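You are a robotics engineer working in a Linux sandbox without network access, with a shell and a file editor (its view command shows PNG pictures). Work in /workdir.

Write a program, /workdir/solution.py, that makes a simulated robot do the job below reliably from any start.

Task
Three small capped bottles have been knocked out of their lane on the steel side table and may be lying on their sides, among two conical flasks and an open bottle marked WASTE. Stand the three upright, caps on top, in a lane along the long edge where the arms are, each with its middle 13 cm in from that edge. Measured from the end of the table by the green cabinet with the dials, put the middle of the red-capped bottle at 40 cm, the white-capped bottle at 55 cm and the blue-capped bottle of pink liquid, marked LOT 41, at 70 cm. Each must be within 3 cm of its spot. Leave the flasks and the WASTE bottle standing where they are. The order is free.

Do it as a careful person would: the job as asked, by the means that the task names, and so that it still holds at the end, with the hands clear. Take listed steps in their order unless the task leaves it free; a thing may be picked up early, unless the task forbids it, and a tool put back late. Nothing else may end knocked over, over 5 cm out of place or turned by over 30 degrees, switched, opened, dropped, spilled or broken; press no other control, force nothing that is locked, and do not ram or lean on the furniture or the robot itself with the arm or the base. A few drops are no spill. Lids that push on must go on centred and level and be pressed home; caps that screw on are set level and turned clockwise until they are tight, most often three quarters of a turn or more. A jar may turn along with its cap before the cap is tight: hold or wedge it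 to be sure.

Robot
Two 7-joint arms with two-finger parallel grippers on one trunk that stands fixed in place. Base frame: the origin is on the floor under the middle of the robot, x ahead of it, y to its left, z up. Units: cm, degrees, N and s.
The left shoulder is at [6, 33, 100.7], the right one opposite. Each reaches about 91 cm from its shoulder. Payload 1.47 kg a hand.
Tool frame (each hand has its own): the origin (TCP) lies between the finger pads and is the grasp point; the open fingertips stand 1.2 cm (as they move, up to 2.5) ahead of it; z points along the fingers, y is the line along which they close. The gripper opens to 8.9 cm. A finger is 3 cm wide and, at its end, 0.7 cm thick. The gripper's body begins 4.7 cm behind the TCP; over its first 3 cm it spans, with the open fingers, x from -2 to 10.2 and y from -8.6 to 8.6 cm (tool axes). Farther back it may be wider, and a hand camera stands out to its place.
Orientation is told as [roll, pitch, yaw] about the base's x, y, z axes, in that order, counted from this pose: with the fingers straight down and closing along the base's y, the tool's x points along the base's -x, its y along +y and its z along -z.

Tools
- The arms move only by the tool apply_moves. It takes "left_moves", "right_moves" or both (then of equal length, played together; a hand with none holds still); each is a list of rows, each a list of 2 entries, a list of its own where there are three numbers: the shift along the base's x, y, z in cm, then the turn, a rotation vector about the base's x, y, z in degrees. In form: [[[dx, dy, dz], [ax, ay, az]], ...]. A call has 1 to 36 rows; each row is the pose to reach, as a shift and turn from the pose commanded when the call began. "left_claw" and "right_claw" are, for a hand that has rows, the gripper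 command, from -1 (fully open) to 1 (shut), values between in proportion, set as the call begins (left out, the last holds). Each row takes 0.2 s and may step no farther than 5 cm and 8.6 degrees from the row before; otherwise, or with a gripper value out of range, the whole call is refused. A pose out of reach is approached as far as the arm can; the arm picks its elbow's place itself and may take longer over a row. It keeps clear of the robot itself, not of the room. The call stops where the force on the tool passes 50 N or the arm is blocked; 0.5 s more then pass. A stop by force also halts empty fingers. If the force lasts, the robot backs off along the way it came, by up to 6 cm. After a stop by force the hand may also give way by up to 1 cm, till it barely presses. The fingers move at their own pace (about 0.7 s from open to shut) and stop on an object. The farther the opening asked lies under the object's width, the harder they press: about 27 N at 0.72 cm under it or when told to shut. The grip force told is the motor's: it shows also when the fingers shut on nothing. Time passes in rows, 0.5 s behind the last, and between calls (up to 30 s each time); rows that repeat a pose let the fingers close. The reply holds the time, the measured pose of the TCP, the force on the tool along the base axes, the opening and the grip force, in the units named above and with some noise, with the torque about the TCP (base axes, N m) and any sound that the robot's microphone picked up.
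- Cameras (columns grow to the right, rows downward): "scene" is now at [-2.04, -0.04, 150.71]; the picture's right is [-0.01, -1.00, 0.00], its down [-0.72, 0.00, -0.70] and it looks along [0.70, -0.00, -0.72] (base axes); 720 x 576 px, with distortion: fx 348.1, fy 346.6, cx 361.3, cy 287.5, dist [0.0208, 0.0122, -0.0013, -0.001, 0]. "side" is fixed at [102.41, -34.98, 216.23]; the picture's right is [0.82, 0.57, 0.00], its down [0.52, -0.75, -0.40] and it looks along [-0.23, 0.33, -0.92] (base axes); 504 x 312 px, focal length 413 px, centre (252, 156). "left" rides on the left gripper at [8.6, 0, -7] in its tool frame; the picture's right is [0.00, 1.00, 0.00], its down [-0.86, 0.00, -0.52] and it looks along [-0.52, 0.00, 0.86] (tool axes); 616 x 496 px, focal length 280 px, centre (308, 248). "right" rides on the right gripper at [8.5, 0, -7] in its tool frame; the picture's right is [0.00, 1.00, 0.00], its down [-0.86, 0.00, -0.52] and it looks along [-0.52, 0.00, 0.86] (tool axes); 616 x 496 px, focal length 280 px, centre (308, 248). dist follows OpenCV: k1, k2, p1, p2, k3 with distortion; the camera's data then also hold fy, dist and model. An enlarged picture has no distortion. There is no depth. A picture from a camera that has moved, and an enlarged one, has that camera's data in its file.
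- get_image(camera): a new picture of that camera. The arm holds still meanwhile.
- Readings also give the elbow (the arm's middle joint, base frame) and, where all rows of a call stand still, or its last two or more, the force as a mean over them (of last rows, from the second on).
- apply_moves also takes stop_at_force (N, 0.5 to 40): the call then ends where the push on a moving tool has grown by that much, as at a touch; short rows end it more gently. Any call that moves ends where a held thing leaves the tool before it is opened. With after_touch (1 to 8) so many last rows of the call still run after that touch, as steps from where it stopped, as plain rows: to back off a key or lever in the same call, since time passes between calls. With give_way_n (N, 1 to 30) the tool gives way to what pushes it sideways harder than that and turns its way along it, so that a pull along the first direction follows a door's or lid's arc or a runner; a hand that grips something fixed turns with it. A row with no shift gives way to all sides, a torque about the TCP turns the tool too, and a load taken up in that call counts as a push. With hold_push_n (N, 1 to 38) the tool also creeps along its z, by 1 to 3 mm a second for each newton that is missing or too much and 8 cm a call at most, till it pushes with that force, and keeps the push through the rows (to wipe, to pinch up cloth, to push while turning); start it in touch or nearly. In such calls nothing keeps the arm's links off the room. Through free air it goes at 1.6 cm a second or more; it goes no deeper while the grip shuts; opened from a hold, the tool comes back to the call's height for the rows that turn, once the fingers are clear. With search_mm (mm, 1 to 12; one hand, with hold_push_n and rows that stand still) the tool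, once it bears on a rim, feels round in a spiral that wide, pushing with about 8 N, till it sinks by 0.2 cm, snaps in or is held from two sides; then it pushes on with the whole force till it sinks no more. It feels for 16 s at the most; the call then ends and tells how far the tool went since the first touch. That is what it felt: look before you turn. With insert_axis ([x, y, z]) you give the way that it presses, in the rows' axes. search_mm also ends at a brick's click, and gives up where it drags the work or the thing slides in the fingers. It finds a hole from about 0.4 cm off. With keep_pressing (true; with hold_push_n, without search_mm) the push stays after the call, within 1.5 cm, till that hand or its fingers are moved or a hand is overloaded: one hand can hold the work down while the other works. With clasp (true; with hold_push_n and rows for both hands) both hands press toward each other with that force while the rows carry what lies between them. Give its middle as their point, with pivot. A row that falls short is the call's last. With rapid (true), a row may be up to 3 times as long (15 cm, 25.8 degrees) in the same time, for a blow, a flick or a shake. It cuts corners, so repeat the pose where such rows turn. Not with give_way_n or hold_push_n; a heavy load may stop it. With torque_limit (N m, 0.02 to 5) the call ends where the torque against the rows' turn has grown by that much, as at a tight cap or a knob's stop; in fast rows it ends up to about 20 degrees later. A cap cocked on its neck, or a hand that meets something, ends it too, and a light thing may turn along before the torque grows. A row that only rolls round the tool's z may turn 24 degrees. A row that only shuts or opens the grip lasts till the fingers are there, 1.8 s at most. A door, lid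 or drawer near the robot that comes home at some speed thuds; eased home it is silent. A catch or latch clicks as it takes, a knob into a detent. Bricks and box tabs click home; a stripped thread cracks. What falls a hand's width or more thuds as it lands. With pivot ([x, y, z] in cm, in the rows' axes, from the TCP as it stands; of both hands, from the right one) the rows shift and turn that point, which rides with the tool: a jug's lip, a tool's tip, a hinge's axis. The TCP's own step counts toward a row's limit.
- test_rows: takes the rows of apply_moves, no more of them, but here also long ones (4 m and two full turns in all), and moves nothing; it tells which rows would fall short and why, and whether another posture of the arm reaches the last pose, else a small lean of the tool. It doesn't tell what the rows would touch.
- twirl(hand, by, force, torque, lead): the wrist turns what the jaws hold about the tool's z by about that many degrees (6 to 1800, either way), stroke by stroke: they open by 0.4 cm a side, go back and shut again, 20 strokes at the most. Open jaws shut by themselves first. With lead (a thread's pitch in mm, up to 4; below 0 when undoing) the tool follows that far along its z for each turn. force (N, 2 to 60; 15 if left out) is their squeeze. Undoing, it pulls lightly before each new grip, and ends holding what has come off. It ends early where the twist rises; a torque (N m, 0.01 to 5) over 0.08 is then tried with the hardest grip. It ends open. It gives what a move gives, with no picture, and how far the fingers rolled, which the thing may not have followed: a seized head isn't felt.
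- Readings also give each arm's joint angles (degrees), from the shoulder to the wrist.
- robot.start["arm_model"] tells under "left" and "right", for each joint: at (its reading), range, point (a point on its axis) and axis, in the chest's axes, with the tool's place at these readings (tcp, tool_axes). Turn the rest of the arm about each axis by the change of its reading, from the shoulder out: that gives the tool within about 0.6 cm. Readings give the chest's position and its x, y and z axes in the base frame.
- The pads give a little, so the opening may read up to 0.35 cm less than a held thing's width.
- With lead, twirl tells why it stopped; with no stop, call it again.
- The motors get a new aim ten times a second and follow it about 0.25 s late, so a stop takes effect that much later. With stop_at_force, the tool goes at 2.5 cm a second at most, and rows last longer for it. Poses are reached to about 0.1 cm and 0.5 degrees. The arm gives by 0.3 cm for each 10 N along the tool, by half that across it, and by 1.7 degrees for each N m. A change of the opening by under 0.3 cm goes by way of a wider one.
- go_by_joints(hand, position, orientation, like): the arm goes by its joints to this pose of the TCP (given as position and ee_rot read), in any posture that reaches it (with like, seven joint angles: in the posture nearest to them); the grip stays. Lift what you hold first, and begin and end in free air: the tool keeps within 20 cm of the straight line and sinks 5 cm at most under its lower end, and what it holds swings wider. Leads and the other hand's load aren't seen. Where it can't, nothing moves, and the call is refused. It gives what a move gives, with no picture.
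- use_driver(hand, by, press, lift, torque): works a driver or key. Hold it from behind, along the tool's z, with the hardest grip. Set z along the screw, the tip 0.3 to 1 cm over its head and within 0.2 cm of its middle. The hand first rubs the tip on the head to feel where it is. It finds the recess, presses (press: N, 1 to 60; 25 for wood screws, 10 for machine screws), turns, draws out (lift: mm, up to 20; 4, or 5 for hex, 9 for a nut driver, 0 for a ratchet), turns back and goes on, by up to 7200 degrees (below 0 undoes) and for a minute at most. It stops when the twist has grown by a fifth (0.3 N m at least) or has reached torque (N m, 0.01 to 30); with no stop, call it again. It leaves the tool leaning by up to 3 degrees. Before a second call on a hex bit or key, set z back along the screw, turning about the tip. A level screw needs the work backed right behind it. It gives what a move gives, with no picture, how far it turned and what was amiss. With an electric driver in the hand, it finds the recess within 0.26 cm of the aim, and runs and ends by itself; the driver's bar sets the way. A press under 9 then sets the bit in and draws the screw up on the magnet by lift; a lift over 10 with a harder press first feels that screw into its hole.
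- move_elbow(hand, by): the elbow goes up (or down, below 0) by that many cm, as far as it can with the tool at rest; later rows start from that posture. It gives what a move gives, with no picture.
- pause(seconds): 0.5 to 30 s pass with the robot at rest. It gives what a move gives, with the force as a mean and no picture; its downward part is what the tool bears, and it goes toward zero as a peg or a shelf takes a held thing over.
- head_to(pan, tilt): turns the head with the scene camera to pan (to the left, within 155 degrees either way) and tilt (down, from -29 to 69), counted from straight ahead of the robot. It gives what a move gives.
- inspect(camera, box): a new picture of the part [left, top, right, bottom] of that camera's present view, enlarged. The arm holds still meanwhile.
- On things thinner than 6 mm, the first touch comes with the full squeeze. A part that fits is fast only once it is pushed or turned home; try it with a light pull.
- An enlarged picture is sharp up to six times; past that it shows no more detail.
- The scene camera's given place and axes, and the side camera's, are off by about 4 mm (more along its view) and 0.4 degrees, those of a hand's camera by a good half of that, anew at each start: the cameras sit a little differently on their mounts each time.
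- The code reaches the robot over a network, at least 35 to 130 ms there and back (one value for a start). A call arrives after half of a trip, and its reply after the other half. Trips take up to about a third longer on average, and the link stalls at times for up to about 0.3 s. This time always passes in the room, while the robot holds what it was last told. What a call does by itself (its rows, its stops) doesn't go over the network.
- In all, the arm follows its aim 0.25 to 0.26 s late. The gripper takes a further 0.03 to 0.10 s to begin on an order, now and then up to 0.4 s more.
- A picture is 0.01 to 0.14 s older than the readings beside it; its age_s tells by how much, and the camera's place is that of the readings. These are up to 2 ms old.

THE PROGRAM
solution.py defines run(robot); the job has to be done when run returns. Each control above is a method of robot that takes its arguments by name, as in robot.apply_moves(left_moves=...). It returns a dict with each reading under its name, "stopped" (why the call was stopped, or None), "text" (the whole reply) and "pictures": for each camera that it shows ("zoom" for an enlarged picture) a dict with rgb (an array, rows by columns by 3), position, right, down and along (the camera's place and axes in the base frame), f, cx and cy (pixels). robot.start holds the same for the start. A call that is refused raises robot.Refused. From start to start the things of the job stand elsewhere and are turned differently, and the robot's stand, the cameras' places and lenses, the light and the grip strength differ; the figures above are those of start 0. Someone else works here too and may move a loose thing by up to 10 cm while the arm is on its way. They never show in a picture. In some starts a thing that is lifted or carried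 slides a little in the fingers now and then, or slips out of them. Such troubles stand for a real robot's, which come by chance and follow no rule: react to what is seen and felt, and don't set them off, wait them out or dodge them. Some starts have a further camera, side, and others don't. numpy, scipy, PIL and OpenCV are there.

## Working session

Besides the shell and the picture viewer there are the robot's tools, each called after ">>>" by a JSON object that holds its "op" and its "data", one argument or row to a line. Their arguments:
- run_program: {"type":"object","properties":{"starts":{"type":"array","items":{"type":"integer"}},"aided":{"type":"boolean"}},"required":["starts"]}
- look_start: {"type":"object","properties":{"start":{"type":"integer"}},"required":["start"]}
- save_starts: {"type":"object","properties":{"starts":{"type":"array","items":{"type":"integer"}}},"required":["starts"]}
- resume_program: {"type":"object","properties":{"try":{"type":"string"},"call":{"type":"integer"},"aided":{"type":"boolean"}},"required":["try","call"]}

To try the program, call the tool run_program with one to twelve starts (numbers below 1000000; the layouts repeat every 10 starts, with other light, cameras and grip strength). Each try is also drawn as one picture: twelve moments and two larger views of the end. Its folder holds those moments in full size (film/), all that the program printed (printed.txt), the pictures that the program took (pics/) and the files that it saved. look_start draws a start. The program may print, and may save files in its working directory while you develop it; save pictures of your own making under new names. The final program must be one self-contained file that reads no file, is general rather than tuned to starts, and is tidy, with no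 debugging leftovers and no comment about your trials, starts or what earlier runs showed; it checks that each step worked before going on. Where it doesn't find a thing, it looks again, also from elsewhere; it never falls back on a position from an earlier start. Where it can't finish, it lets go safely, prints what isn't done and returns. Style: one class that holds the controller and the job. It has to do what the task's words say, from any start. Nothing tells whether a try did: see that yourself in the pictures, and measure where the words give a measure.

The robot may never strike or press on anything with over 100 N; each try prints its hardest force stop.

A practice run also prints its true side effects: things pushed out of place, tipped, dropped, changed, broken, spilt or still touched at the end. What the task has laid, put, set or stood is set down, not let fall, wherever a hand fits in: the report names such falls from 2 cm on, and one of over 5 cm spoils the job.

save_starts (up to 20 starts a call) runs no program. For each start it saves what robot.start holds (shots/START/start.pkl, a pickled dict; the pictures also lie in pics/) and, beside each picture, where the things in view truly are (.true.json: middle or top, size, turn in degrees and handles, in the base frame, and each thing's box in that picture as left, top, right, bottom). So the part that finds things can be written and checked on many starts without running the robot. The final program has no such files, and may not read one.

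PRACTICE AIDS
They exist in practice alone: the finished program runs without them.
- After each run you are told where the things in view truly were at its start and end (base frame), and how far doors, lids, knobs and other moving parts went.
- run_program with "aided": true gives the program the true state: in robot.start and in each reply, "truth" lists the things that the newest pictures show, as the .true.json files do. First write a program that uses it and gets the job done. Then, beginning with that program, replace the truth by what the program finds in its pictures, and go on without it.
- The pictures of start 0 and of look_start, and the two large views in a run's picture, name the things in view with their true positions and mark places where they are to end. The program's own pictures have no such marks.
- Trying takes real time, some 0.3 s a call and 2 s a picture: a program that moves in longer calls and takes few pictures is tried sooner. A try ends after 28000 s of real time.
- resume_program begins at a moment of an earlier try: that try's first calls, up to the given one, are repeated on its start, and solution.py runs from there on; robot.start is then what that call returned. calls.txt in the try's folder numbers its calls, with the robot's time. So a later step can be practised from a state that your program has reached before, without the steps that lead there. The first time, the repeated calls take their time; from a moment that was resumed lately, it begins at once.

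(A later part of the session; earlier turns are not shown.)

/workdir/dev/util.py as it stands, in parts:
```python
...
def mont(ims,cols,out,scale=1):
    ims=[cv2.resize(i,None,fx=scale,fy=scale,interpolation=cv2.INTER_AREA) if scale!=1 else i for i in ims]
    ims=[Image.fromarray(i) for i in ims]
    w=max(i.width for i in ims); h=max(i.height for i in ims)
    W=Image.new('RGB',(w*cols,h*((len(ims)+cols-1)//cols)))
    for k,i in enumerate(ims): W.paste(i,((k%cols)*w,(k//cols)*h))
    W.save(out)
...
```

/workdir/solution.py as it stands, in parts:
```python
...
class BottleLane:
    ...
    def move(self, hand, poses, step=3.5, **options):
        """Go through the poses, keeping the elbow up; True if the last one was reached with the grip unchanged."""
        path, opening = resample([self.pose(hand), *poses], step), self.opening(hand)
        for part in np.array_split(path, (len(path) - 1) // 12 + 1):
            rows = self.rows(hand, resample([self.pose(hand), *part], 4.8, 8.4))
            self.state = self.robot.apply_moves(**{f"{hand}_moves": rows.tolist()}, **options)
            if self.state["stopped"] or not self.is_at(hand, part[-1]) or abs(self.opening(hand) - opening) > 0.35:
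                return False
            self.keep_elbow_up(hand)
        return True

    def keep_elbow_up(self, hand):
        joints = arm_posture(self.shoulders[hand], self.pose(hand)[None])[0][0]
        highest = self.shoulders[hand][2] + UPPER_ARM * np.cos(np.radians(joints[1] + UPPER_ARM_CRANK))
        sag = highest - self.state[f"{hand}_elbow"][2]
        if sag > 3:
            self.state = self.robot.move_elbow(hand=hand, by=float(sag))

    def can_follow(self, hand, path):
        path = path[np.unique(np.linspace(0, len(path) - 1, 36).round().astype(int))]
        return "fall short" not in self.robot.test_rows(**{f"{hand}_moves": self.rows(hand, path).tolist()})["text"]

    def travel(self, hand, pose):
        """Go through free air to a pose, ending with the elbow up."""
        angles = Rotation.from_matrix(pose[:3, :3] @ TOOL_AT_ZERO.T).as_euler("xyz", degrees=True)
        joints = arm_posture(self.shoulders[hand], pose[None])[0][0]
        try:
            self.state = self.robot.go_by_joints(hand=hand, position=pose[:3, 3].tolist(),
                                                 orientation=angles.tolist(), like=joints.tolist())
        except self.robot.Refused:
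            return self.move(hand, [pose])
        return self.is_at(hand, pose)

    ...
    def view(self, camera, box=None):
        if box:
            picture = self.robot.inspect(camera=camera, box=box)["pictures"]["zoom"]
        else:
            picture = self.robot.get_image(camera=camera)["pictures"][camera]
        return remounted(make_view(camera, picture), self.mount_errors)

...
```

>>> {"op": "run_program", "data": {
  "starts": [610010,620021,630032,640043,650054,660065,670076,680087,690098,700109,710114,720128]
}}

```text
start 610010: the program ran to its end; ended at 133 s after 90 calls; force stops 0; side effects: none; picture: runs/023_start610010/film.png
truly, at the start (base frame, cm): pure water bottle middle [62.9, -1.6, 88.1], turned 91.0 degrees; side table top top [85.0, 0.0, 85.0], turned 180.0 degrees; sample bottle middle [66.4, 16.5, 87.8], turned 90.0 degrees; standard bottle middle [63.1, -17.6, 87.8], turned 90.0 degrees; bottle cap middle [58.1, -17.6, 87.8], turned 90.0 degrees; bottle cap middle [57.1, -1.6, 88.1], turned 91.0 degrees
truly, at the end (base frame, cm): pure water bottle middle [60.2, -1.4, 91.4], turned -118.0 degrees; side table top top [85.0, 0.0, 85.0], turned 180.0 degrees; sample bottle middle [60.0, 13.7, 90.6], turned -115.0 degrees; standard bottle middle [60.2, -16.2, 90.6], turned 69.0 degrees; bottle cap middle [60.2, -16.2, 95.7], turned 69.0 degrees; bottle cap middle [60.0, 13.7, 95.7], turned -115.0 degrees; bottle cap middle [60.2, -1.4, 97.2], turned -118.0 degrees; conical flask middle [72.9, -17.0, 92.2], turned 180.0 degrees; conical flask middle [76.4, 17.0, 92.2], turned 179.0 degrees

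start 620021: the program ran to its end; ended at 134 s after 90 calls; force stops 0; side effects: none; picture: runs/023_start620021/film.png
truly, at the start (base frame, cm): pure water bottle middle [70.3, 11.6, 88.1], turned 91.0 degrees; side table top top [85.0, 5.0, 85.0], turned 180.0 degrees; sample bottle middle [73.8, 28.6, 87.8], turned 90.0 degrees; standard bottle middle [70.5, -4.8, 87.8], turned 90.0 degrees
truly, at the end (base frame, cm): pure water bottle middle [59.9, 3.4, 91.4], turned -138.0 degrees; side table top top [85.0, 5.0, 85.0], turned 180.0 degrees; sample bottle middle [60.1, 18.4, 90.6], turned -121.0 degrees; standard bottle middle [59.9, -10.4, 90.6], turned 90.0 degrees; bottle cap middle [60.1, 18.4, 95.7], turned -121.0 degrees; bottle cap middle [59.9, -10.4, 95.7], turned 90.0 degrees; bottle cap middle [59.9, 3.4, 97.2], turned -138.0 degrees

start 630032: the program ran to its end; ended at 129 s after 90 calls; force stops 0; side effects: none; picture: runs/023_start630032/film.png
truly, at the start (base frame, cm): pure water bottle middle [63.5, -1.5, 88.1], turned 91.0 degrees; side table top top [85.0, 0.0, 85.0], turned 180.0 degrees; sample bottle middle [67.0, 16.5, 87.8], turned 90.0 degrees; standard bottle middle [63.7, -17.6, 87.8], turned 90.0 degrees
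truly, at the end (base frame, cm): pure water bottle middle [60.0, -1.1, 91.4], turned 19.0 degrees; side table top top [85.0, 0.0, 85.0], turned 180.0 degrees; sample bottle middle [60.1, 14.1, 90.6], turned -116.0 degrees; standard bottle middle [60.1, -15.9, 90.6], turned 40.0 degrees; bottle cap middle [60.1, -15.9, 95.7], turned 40.0 degrees; bottle cap middle [60.1, 14.1, 95.7], turned -116.0 degrees; bottle cap middle [60.0, -1.1, 97.2], turned 19.0 degrees; conical flask middle [73.6, -17.0, 92.2], turned -180.0 degrees; conical flask middle [76.9, 17.0, 92.2], turned 180.0 degrees

start 640043: the program ran to its end; ended at 123 s after 90 calls; force stops 0; side effects: none; picture: runs/023_start640043/film.png
truly, at the start (base frame, cm): pure water bottle middle [66.9, -1.2, 88.1], turned 91.0 degrees; side table top top [85.0, 0.0, 85.0], turned 180.0 degrees; sample bottle middle [70.3, 16.6, 87.8], turned 90.0 degrees; standard bottle middle [67.1, -17.6, 87.8], turned 90.0 degrees; bottle cap middle [62.1, -17.6, 87.8], turned 90.0 degrees; bottle cap middle [61.1, -1.3, 88.1], turned 91.0 degrees
truly, at the end (base frame, cm): pure water bottle middle [60.1, -0.8, 91.4], turned -122.0 degrees; side table top top [85.0, 0.0, 85.0], turned 180.0 degrees; sample bottle middle [60.1, 14.1, 90.6], turned -113.0 degrees; standard bottle middle [59.9, -15.9, 90.6], turned 86.0 degrees; bottle cap middle [59.9, -15.9, 95.7], turned 86.0 degrees; bottle cap middle [60.1, 14.1, 95.7], turned -113.0 degrees; bottle cap middle [60.1, -0.8, 97.2], turned -122.0 degrees; conical flask middle [76.9, -17.0, 92.2], turned 180.0 degrees

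start 650054: the program ran to its end; ended at 174 s after 126 calls; force stops 0; side effects: none; picture: runs/023_start650054/film.png
truly, at the start (base frame, cm): pure water bottle middle [70.3, -13.8, 88.1], turned 91.0 degrees; side table top top [85.0, 0.0, 85.0], turned 180.0 degrees; sample bottle middle [73.8, 2.1, 87.7], turned 88.0 degrees; standard bottle middle [70.5, -31.8, 87.8], turned 90.0 degrees
truly, at the end (base frame, cm): pure water bottle middle [60.0, -0.9, 91.4], turned 45.0 degrees; side table top top [85.0, 0.0, 85.0], turned 180.0 degrees; sample bottle middle [60.1, 13.1, 90.6], turned -105.0 degrees; standard bottle middle [60.5, -16.0, 90.6], turned -20.0 degrees; bottle cap middle [60.5, -16.0, 95.7], turned -20.0 degrees; bottle cap middle [60.1, 13.1, 95.7], turned -105.0 degrees; bottle cap middle [60.0, -0.9, 97.2], turned 45.0 degrees; conical flask middle [80.4, -31.2, 92.2], turned 179.0 degrees

start 660065: the program ran to its end; ended at 137 s after 97 calls; force stops 0; side effects: none; picture: runs/023_start660065/film.png
truly, at the start (base frame, cm): pure water bottle middle [75.3, -14.0, 88.1], turned 91.0 degrees; side table top top [90.0, 5.0, 85.0], turned 180.0 degrees; sample bottle middle [78.8, 3.7, 87.7], turned 88.0 degrees; standard bottle middle [75.5, -30.2, 87.8], turned 90.0 degrees
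truly, at the end (base frame, cm): pure water bottle middle [64.9, 4.5, 91.4], turned 44.0 degrees; side table top top [90.0, 5.0, 85.0], turned 180.0 degrees; sample bottle middle [65.0, 19.0, 90.6], turned -105.0 degrees; standard bottle middle [65.0, -10.4, 90.6], turned 67.0 degrees; bottle cap middle [65.0, 19.0, 95.7], turned -105.0 degrees; bottle cap middle [65.0, -10.4, 95.7], turned 67.0 degrees; bottle cap middle [64.9, 4.5, 97.2], turned 44.0 degrees

start 670076: the program ran to its end; ended at 134 s after 95 calls; force stops 0; side effects: none; picture: runs/023_start670076/film.png
truly, at the start (base frame, cm): pure water bottle middle [70.3, -12.2, 88.1], turned 91.0 degrees; side table top top [85.0, -5.0, 85.0], turned 180.0 degrees; sample bottle middle [73.7, 4.5, 87.8], turned 90.0 degrees; standard bottle middle [70.5, -29.1, 87.8], turned 91.0 degrees
truly, at the end (base frame, cm): pure water bottle middle [60.2, -6.1, 91.4], turned 91.0 degrees; side table top top [85.0, -5.0, 85.0], turned 180.0 degrees; sample bottle middle [60.2, 8.9, 90.6], turned -120.0 degrees; standard bottle middle [60.2, -21.2, 90.6], turned 89.0 degrees; bottle cap middle [60.2, -21.2, 95.7], turned 89.0 degrees; bottle cap middle [60.2, 9.0, 95.7], turned -120.0 degrees; bottle cap middle [60.2, -6.1, 97.2], turned 91.0 degrees; conical flask middle [80.3, -29.2, 92.2], turned -179.0 degrees

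start 680087: the program ran to its end; ended at 138 s after 92 calls; force stops 0; side effects: none; picture: runs/023_start680087/film.png
truly, at the start (base frame, cm): pure water bottle middle [75.3, -8.7, 88.1], turned 91.0 degrees; side table top top [90.0, 5.0, 85.0], turned -180.0 degrees; sample bottle middle [78.8, 7.6, 87.8], turned 90.0 degrees; standard bottle middle [75.5, -26.7, 87.8], turned 90.0 degrees
truly, at the end (base frame, cm): pure water bottle middle [64.9, 4.5, 91.4], turned 70.0 degrees; side table top top [90.0, 5.0, 85.0], turned -180.0 degrees; sample bottle middle [64.8, 18.7, 90.6], turned -99.0 degrees; standard bottle middle [64.8, -10.5, 90.6], turned 81.0 degrees; bottle cap middle [64.8, 18.7, 95.7], turned -99.0 degrees; bottle cap middle [64.8, -10.5, 95.7], turned 81.0 degrees; bottle cap middle [64.9, 4.5, 97.2], turned 70.0 degrees

start 690098: the program ran to its end; ended at 126 s after 94 calls; force stops 0; side effects: none; picture: runs/023_start690098/film.png
truly, at the start (base frame, cm): pure water bottle middle [70.3, -9.7, 88.1], turned 91.0 degrees; side table top top [85.0, 0.0, 85.0], turned 180.0 degrees; sample bottle middle [73.8, 6.9, 87.7], turned 88.0 degrees; standard bottle middle [70.5, -27.1, 87.8], turned 90.0 degrees
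truly, at the end (base frame, cm): pure water bottle middle [60.1, -0.9, 91.4], turned 75.0 degrees; side table top top [85.0, 0.0, 85.0], turned 180.0 degrees; sample bottle middle [59.7, 13.6, 90.6], turned -121.0 degrees; standard bottle middle [60.1, -16.2, 90.6], turned 97.0 degrees; bottle cap middle [60.1, -16.2, 95.7], turned 97.0 degrees; bottle cap middle [59.7, 13.6, 95.7], turned -121.0 degrees; bottle cap middle [60.1, -0.9, 97.2], turned 75.0 degrees; conical flask middle [80.3, -26.5, 92.2], turned 180.0 degrees

start 700109: the program ran to its end; ended at 136 s after 92 calls; force stops 0; side effects: none; picture: runs/023_start700109/film.png
truly, at the start (base frame, cm): pure water bottle middle [75.3, -5.3, 88.1], turned 91.0 degrees; side table top top [90.0, 0.0, 85.0], turned 180.0 degrees; sample bottle middle [78.8, 8.3, 87.8], turned 90.0 degrees; standard bottle middle [75.5, -21.3, 87.8], turned 90.0 degrees
truly, at the end (base frame, cm): pure water bottle middle [65.1, -1.1, 91.4], turned 19.0 degrees; side table top top [90.0, 0.0, 85.0], turned 180.0 degrees; sample bottle middle [65.0, 13.8, 90.6], turned 165.0 degrees; standard bottle middle [65.1, -16.1, 90.6], turned 80.0 degrees; bottle cap middle [65.1, -16.1, 95.7], turned 80.0 degrees; bottle cap middle [65.0, 13.8, 95.7], turned 165.0 degrees; bottle cap middle [65.1, -1.1, 97.2], turned 19.0 degrees

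start 710114: the program ran to its end; ended at 133 s after 90 calls; force stops 0; side effects: none; picture: runs/023_start710114/film.png
truly, at the start (base frame, cm): pure water bottle middle [70.3, -13.8, 88.1], turned 91.0 degrees; side table top top [85.0, 0.0, 85.0], turned -180.0 degrees; sample bottle middle [73.8, 2.2, 87.7], turned 88.0 degrees; standard bottle middle [70.5, -31.8, 87.8], turned 90.0 degrees
truly, at the end (base frame, cm): pure water bottle middle [59.9, -1.0, 91.4], turned 101.0 degrees; side table top top [85.0, 0.0, 85.0], turned -180.0 degrees; sample bottle middle [59.9, 13.7, 90.6], turned -105.0 degrees; standard bottle middle [60.1, -15.8, 90.6], turned 66.0 degrees; bottle cap middle [60.1, -15.8, 95.7], turned 66.0 degrees; bottle cap middle [59.9, 13.7, 95.7], turned -105.0 degrees; bottle cap middle [59.9, -1.0, 97.2], turned 101.0 degrees; conical flask middle [80.3, -31.2, 92.2], turned -180.0 degrees

start 720128: the program ran to its end; ended at 128 s after 90 calls; force stops 0; side effects: none; picture: runs/023_start720128/film.png
truly, at the start (base frame, cm): pure water bottle middle [70.3, -9.7, 88.1], turned 91.0 degrees; side table top top [85.0, 0.0, 85.0], turned 180.0 degrees; sample bottle middle [73.8, 6.9, 87.7], turned 88.0 degrees; standard bottle middle [70.5, -27.1, 87.8], turned 90.0 degrees
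truly, at the end (base frame, cm): pure water bottle middle [59.8, -0.7, 91.4], turned 91.0 degrees; side table top top [85.0, 0.0, 85.0], turned 180.0 degrees; sample bottle middle [60.1, 13.8, 90.6], turned -120.0 degrees; standard bottle middle [59.9, -15.5, 90.6], turned 96.0 degrees; bottle cap middle [59.9, -15.5, 95.7], turned 96.0 degrees; bottle cap middle [60.1, 13.8, 95.7], turned -120.0 degrees; bottle cap middle [59.8, -0.7, 97.2], turned 91.0 degrees; conical flask middle [80.7, -26.6, 92.2], turned -178.0 degrees
```

```bash
cd /workdir/runs; for r in 023_*; do echo "$r printed=$(wc -c < $r/printed.txt) $(awk '{print $4}' $r/calls.txt | sed 's/go_by_joints/ G/;s/apply_moves/m/;s/inspect/L/;s/get_image//;s/test_rows/t/;s/head_to/h/;s/move_elbow/e/' | tr -d '\n')"; done
cd /workdir/dev; python3 - <<'E'
from util import *
import os
def sheet(rs,out,cols,size):
    ims=[]
    for r in rs:
        for f in sorted(glob.glob(f'/workdir/runs/023_start{r}/pics/*zoom.png')):
            im=Image.open(f).convert('RGB')
            if len(rs)>1 and im.width>1.5*im.height: continue
            im.thumbnail(size); a=np.array(im); cv2.putText(a,f'{r} {os.path.basename(f)[:3]}',(3,14),0,.45,(255,255,0),1); ims.append(a)
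    mont(ims,cols,out)
sheet([650054],'/tmp/sheet_a.png',5,(330,260))
sheet([660065,670076,690098],'/tmp/sheet_b.png',7,(235,235))
E
md5sum /workdir/solution.py
```

```text
023_start610010 printed=0  G GhL GmLtmmLmmLmmttmm GL GmLtmmLmmLmmttmm GL GmLtmmLmmLmmttmm GL
023_start620021 printed=0  G GhL GmLtmmLmmLmmttmm GL GmLtmmLmmLmmttmm GL GmLtmmLmmLmmttmm GL
023_start630032 printed=0  G GhL GmLtmmLmmLmmttmm GL GmLtmmLmmLmmttmm GL GmLtmmLmmLmmttmm GL
023_start640043 printed=0  G GhL GmLtmmLmmLmmttmm GL GmLtmmLmmLmmttmm GL GmLtmmLmmLmmttmm GL
023_start650054 printed=0  G GhL GmLtmmLmmLmmttmm GL GmLtmmLmLmttmmmm GL GmLtmmLmmLmLmLmmttmm GL GmLtmmLmmmLmmttmm GL
023_start660065 printed=0  G GhL GmLtmmLmmmLmLmmttmm GL GmLtmmLmmmLmmttmm GL GmLtmmLmmmLmmttmm GL
023_start670076 printed=0  G GhL GmLtmmLmmmLmLmmttmm GL GmLtmmLmmLmmttmm GL GmLtmmLmmLmmttmm GL
023_start680087 printed=0  G GhL GmLtmmLmmmLmmttmm GL GmLtmmLmmmLmmttmm GL GmLtmmLmmLmmttmm GL
023_start690098 printed=0  G GhL GmLtmmLmmLmLmmttmm GL GmLtmmLmmLmmttmm GL GmLtmmLmmLmmttmm GL
023_start700109 printed=0  G GhL GmLtmmLmmmLmmttmm GL GmLtmmLmmmLmmttmm GL GmLtmmLmmLmmttmm GL
023_start710114 printed=0  G GhL GmLtmmLmmLmmttmm GL GmLtmmLmmLmmttmm GL GmLtmmLmmLmmttmm GL
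023_start720128 printed=0  G GhL GmLtmmLmmLmmttmm GL GmLtmmLmmLmmttmm GL GmLtmmLmmLmmttmm GL
c4faed073a931e1655fe4af25595c5c3  /workdir/solution.py
```

View /tmp/sheet_a.png

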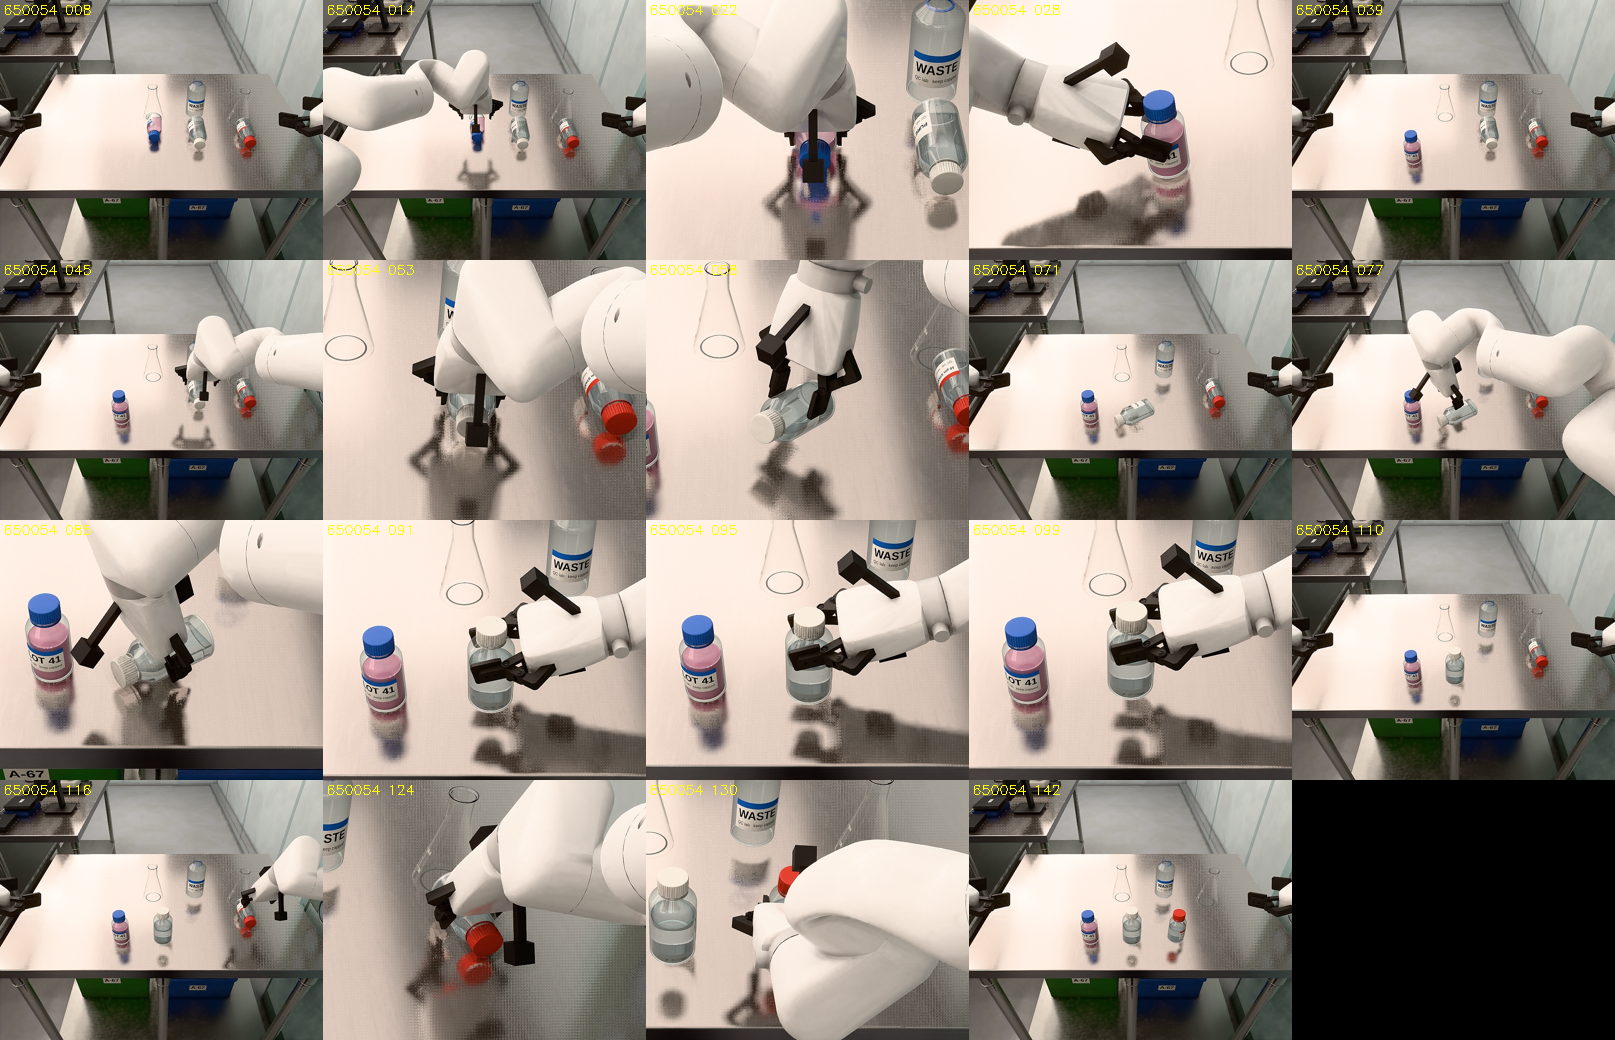

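View /tmp/sheet_b.png

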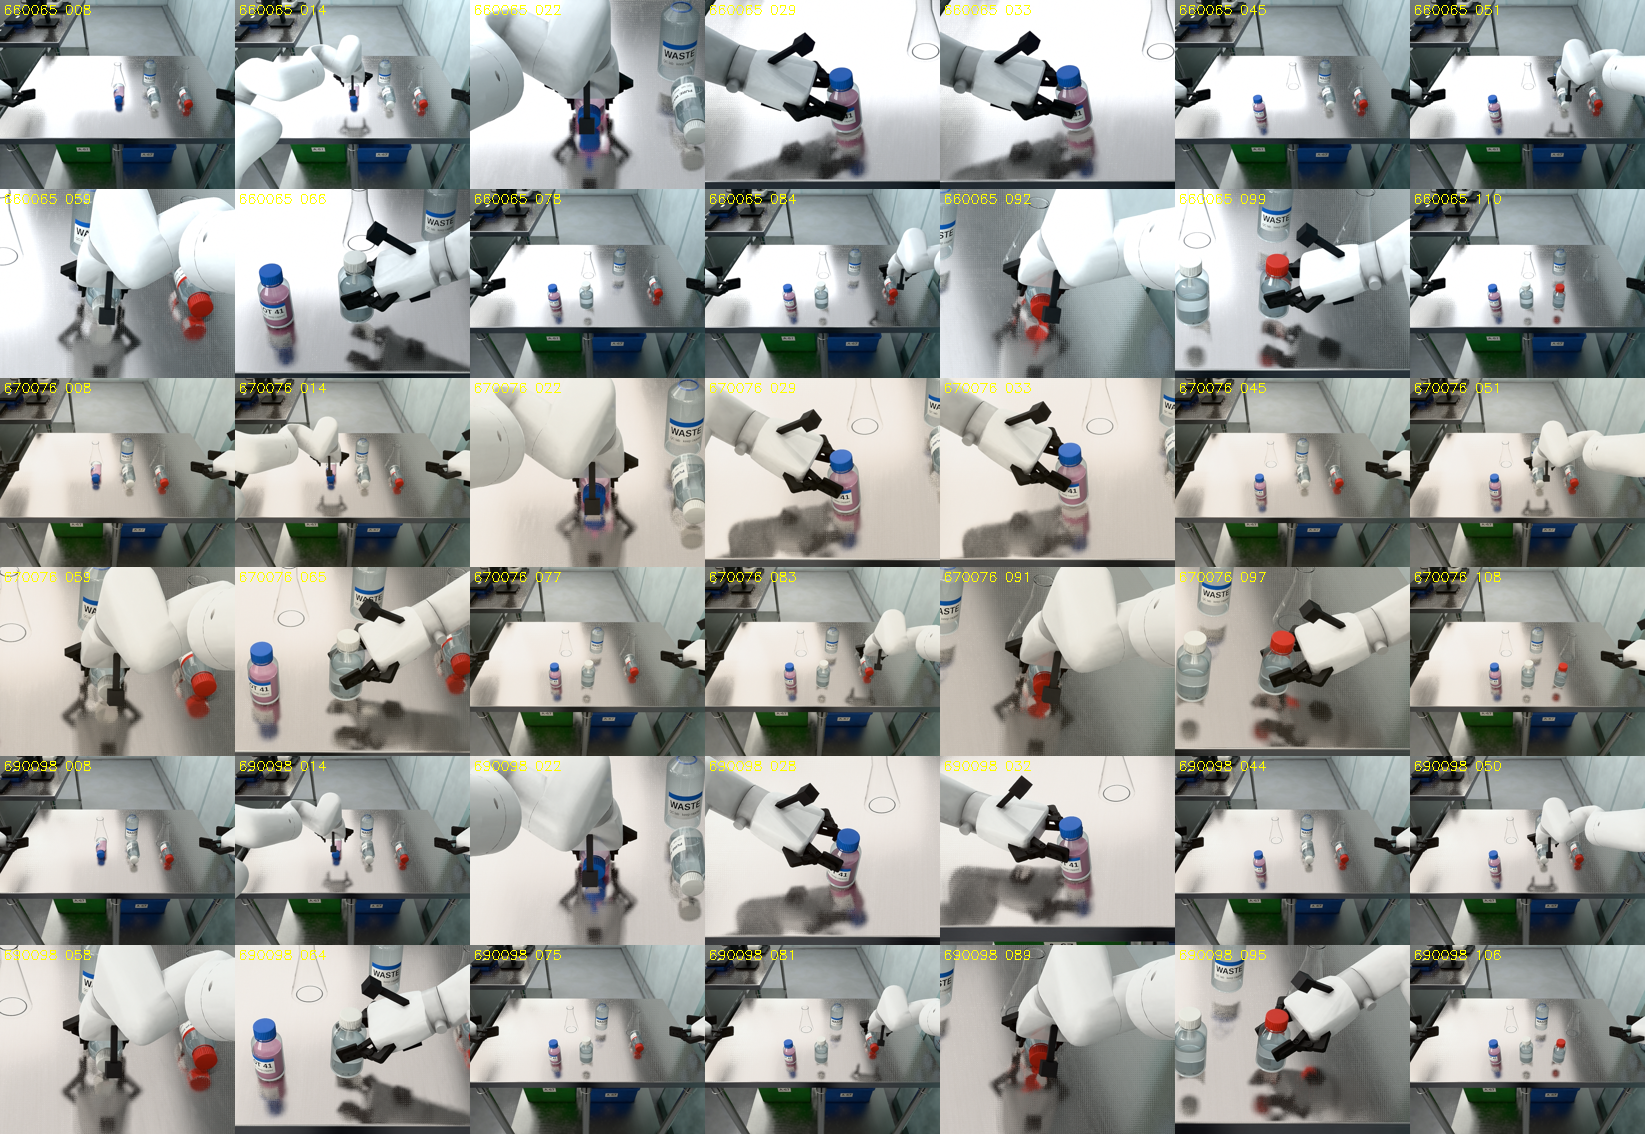

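View /workdir/runs/023_start650054/film.png

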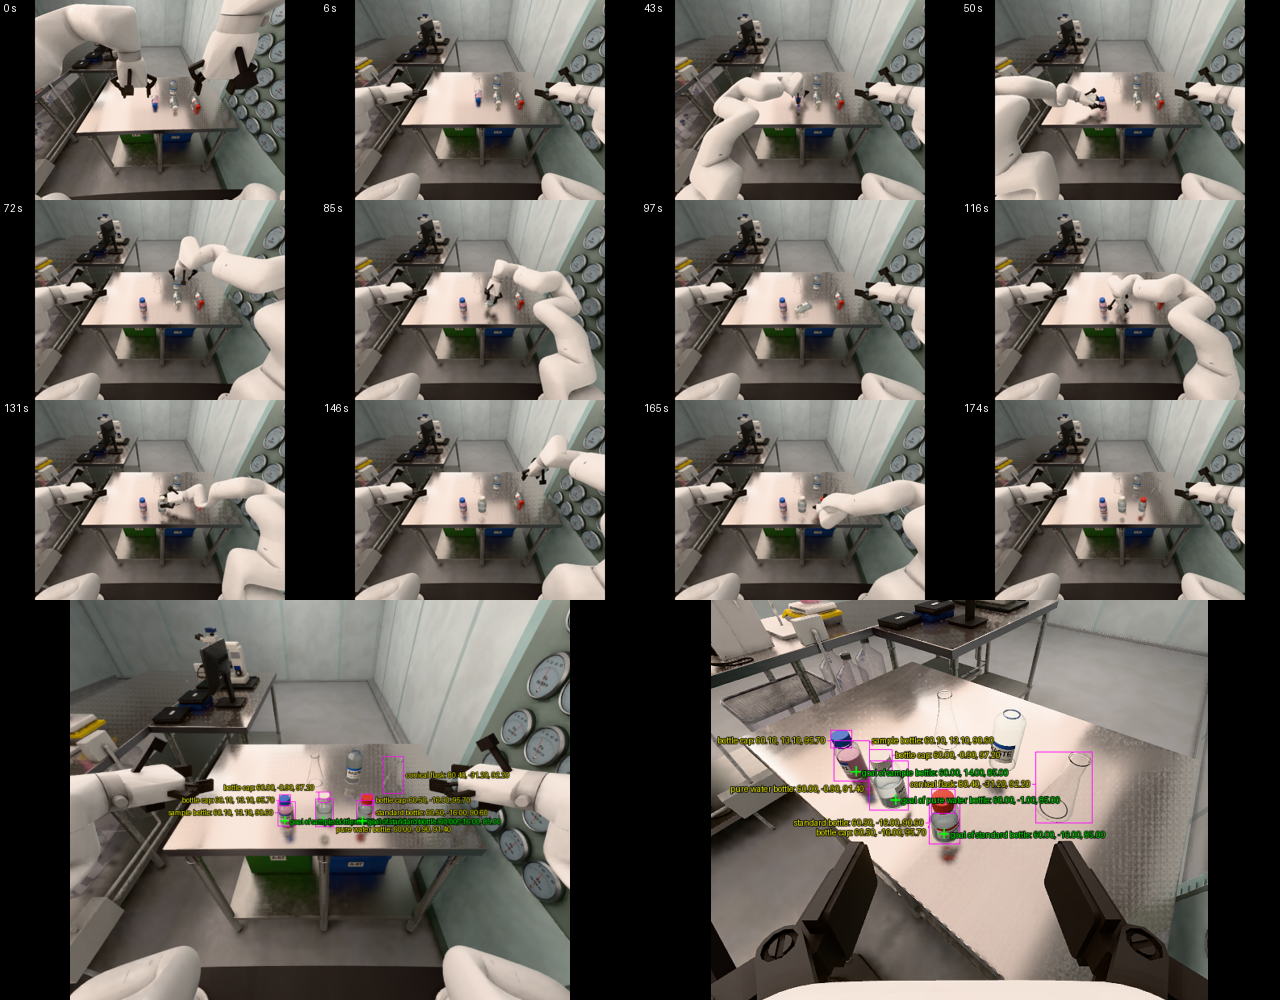

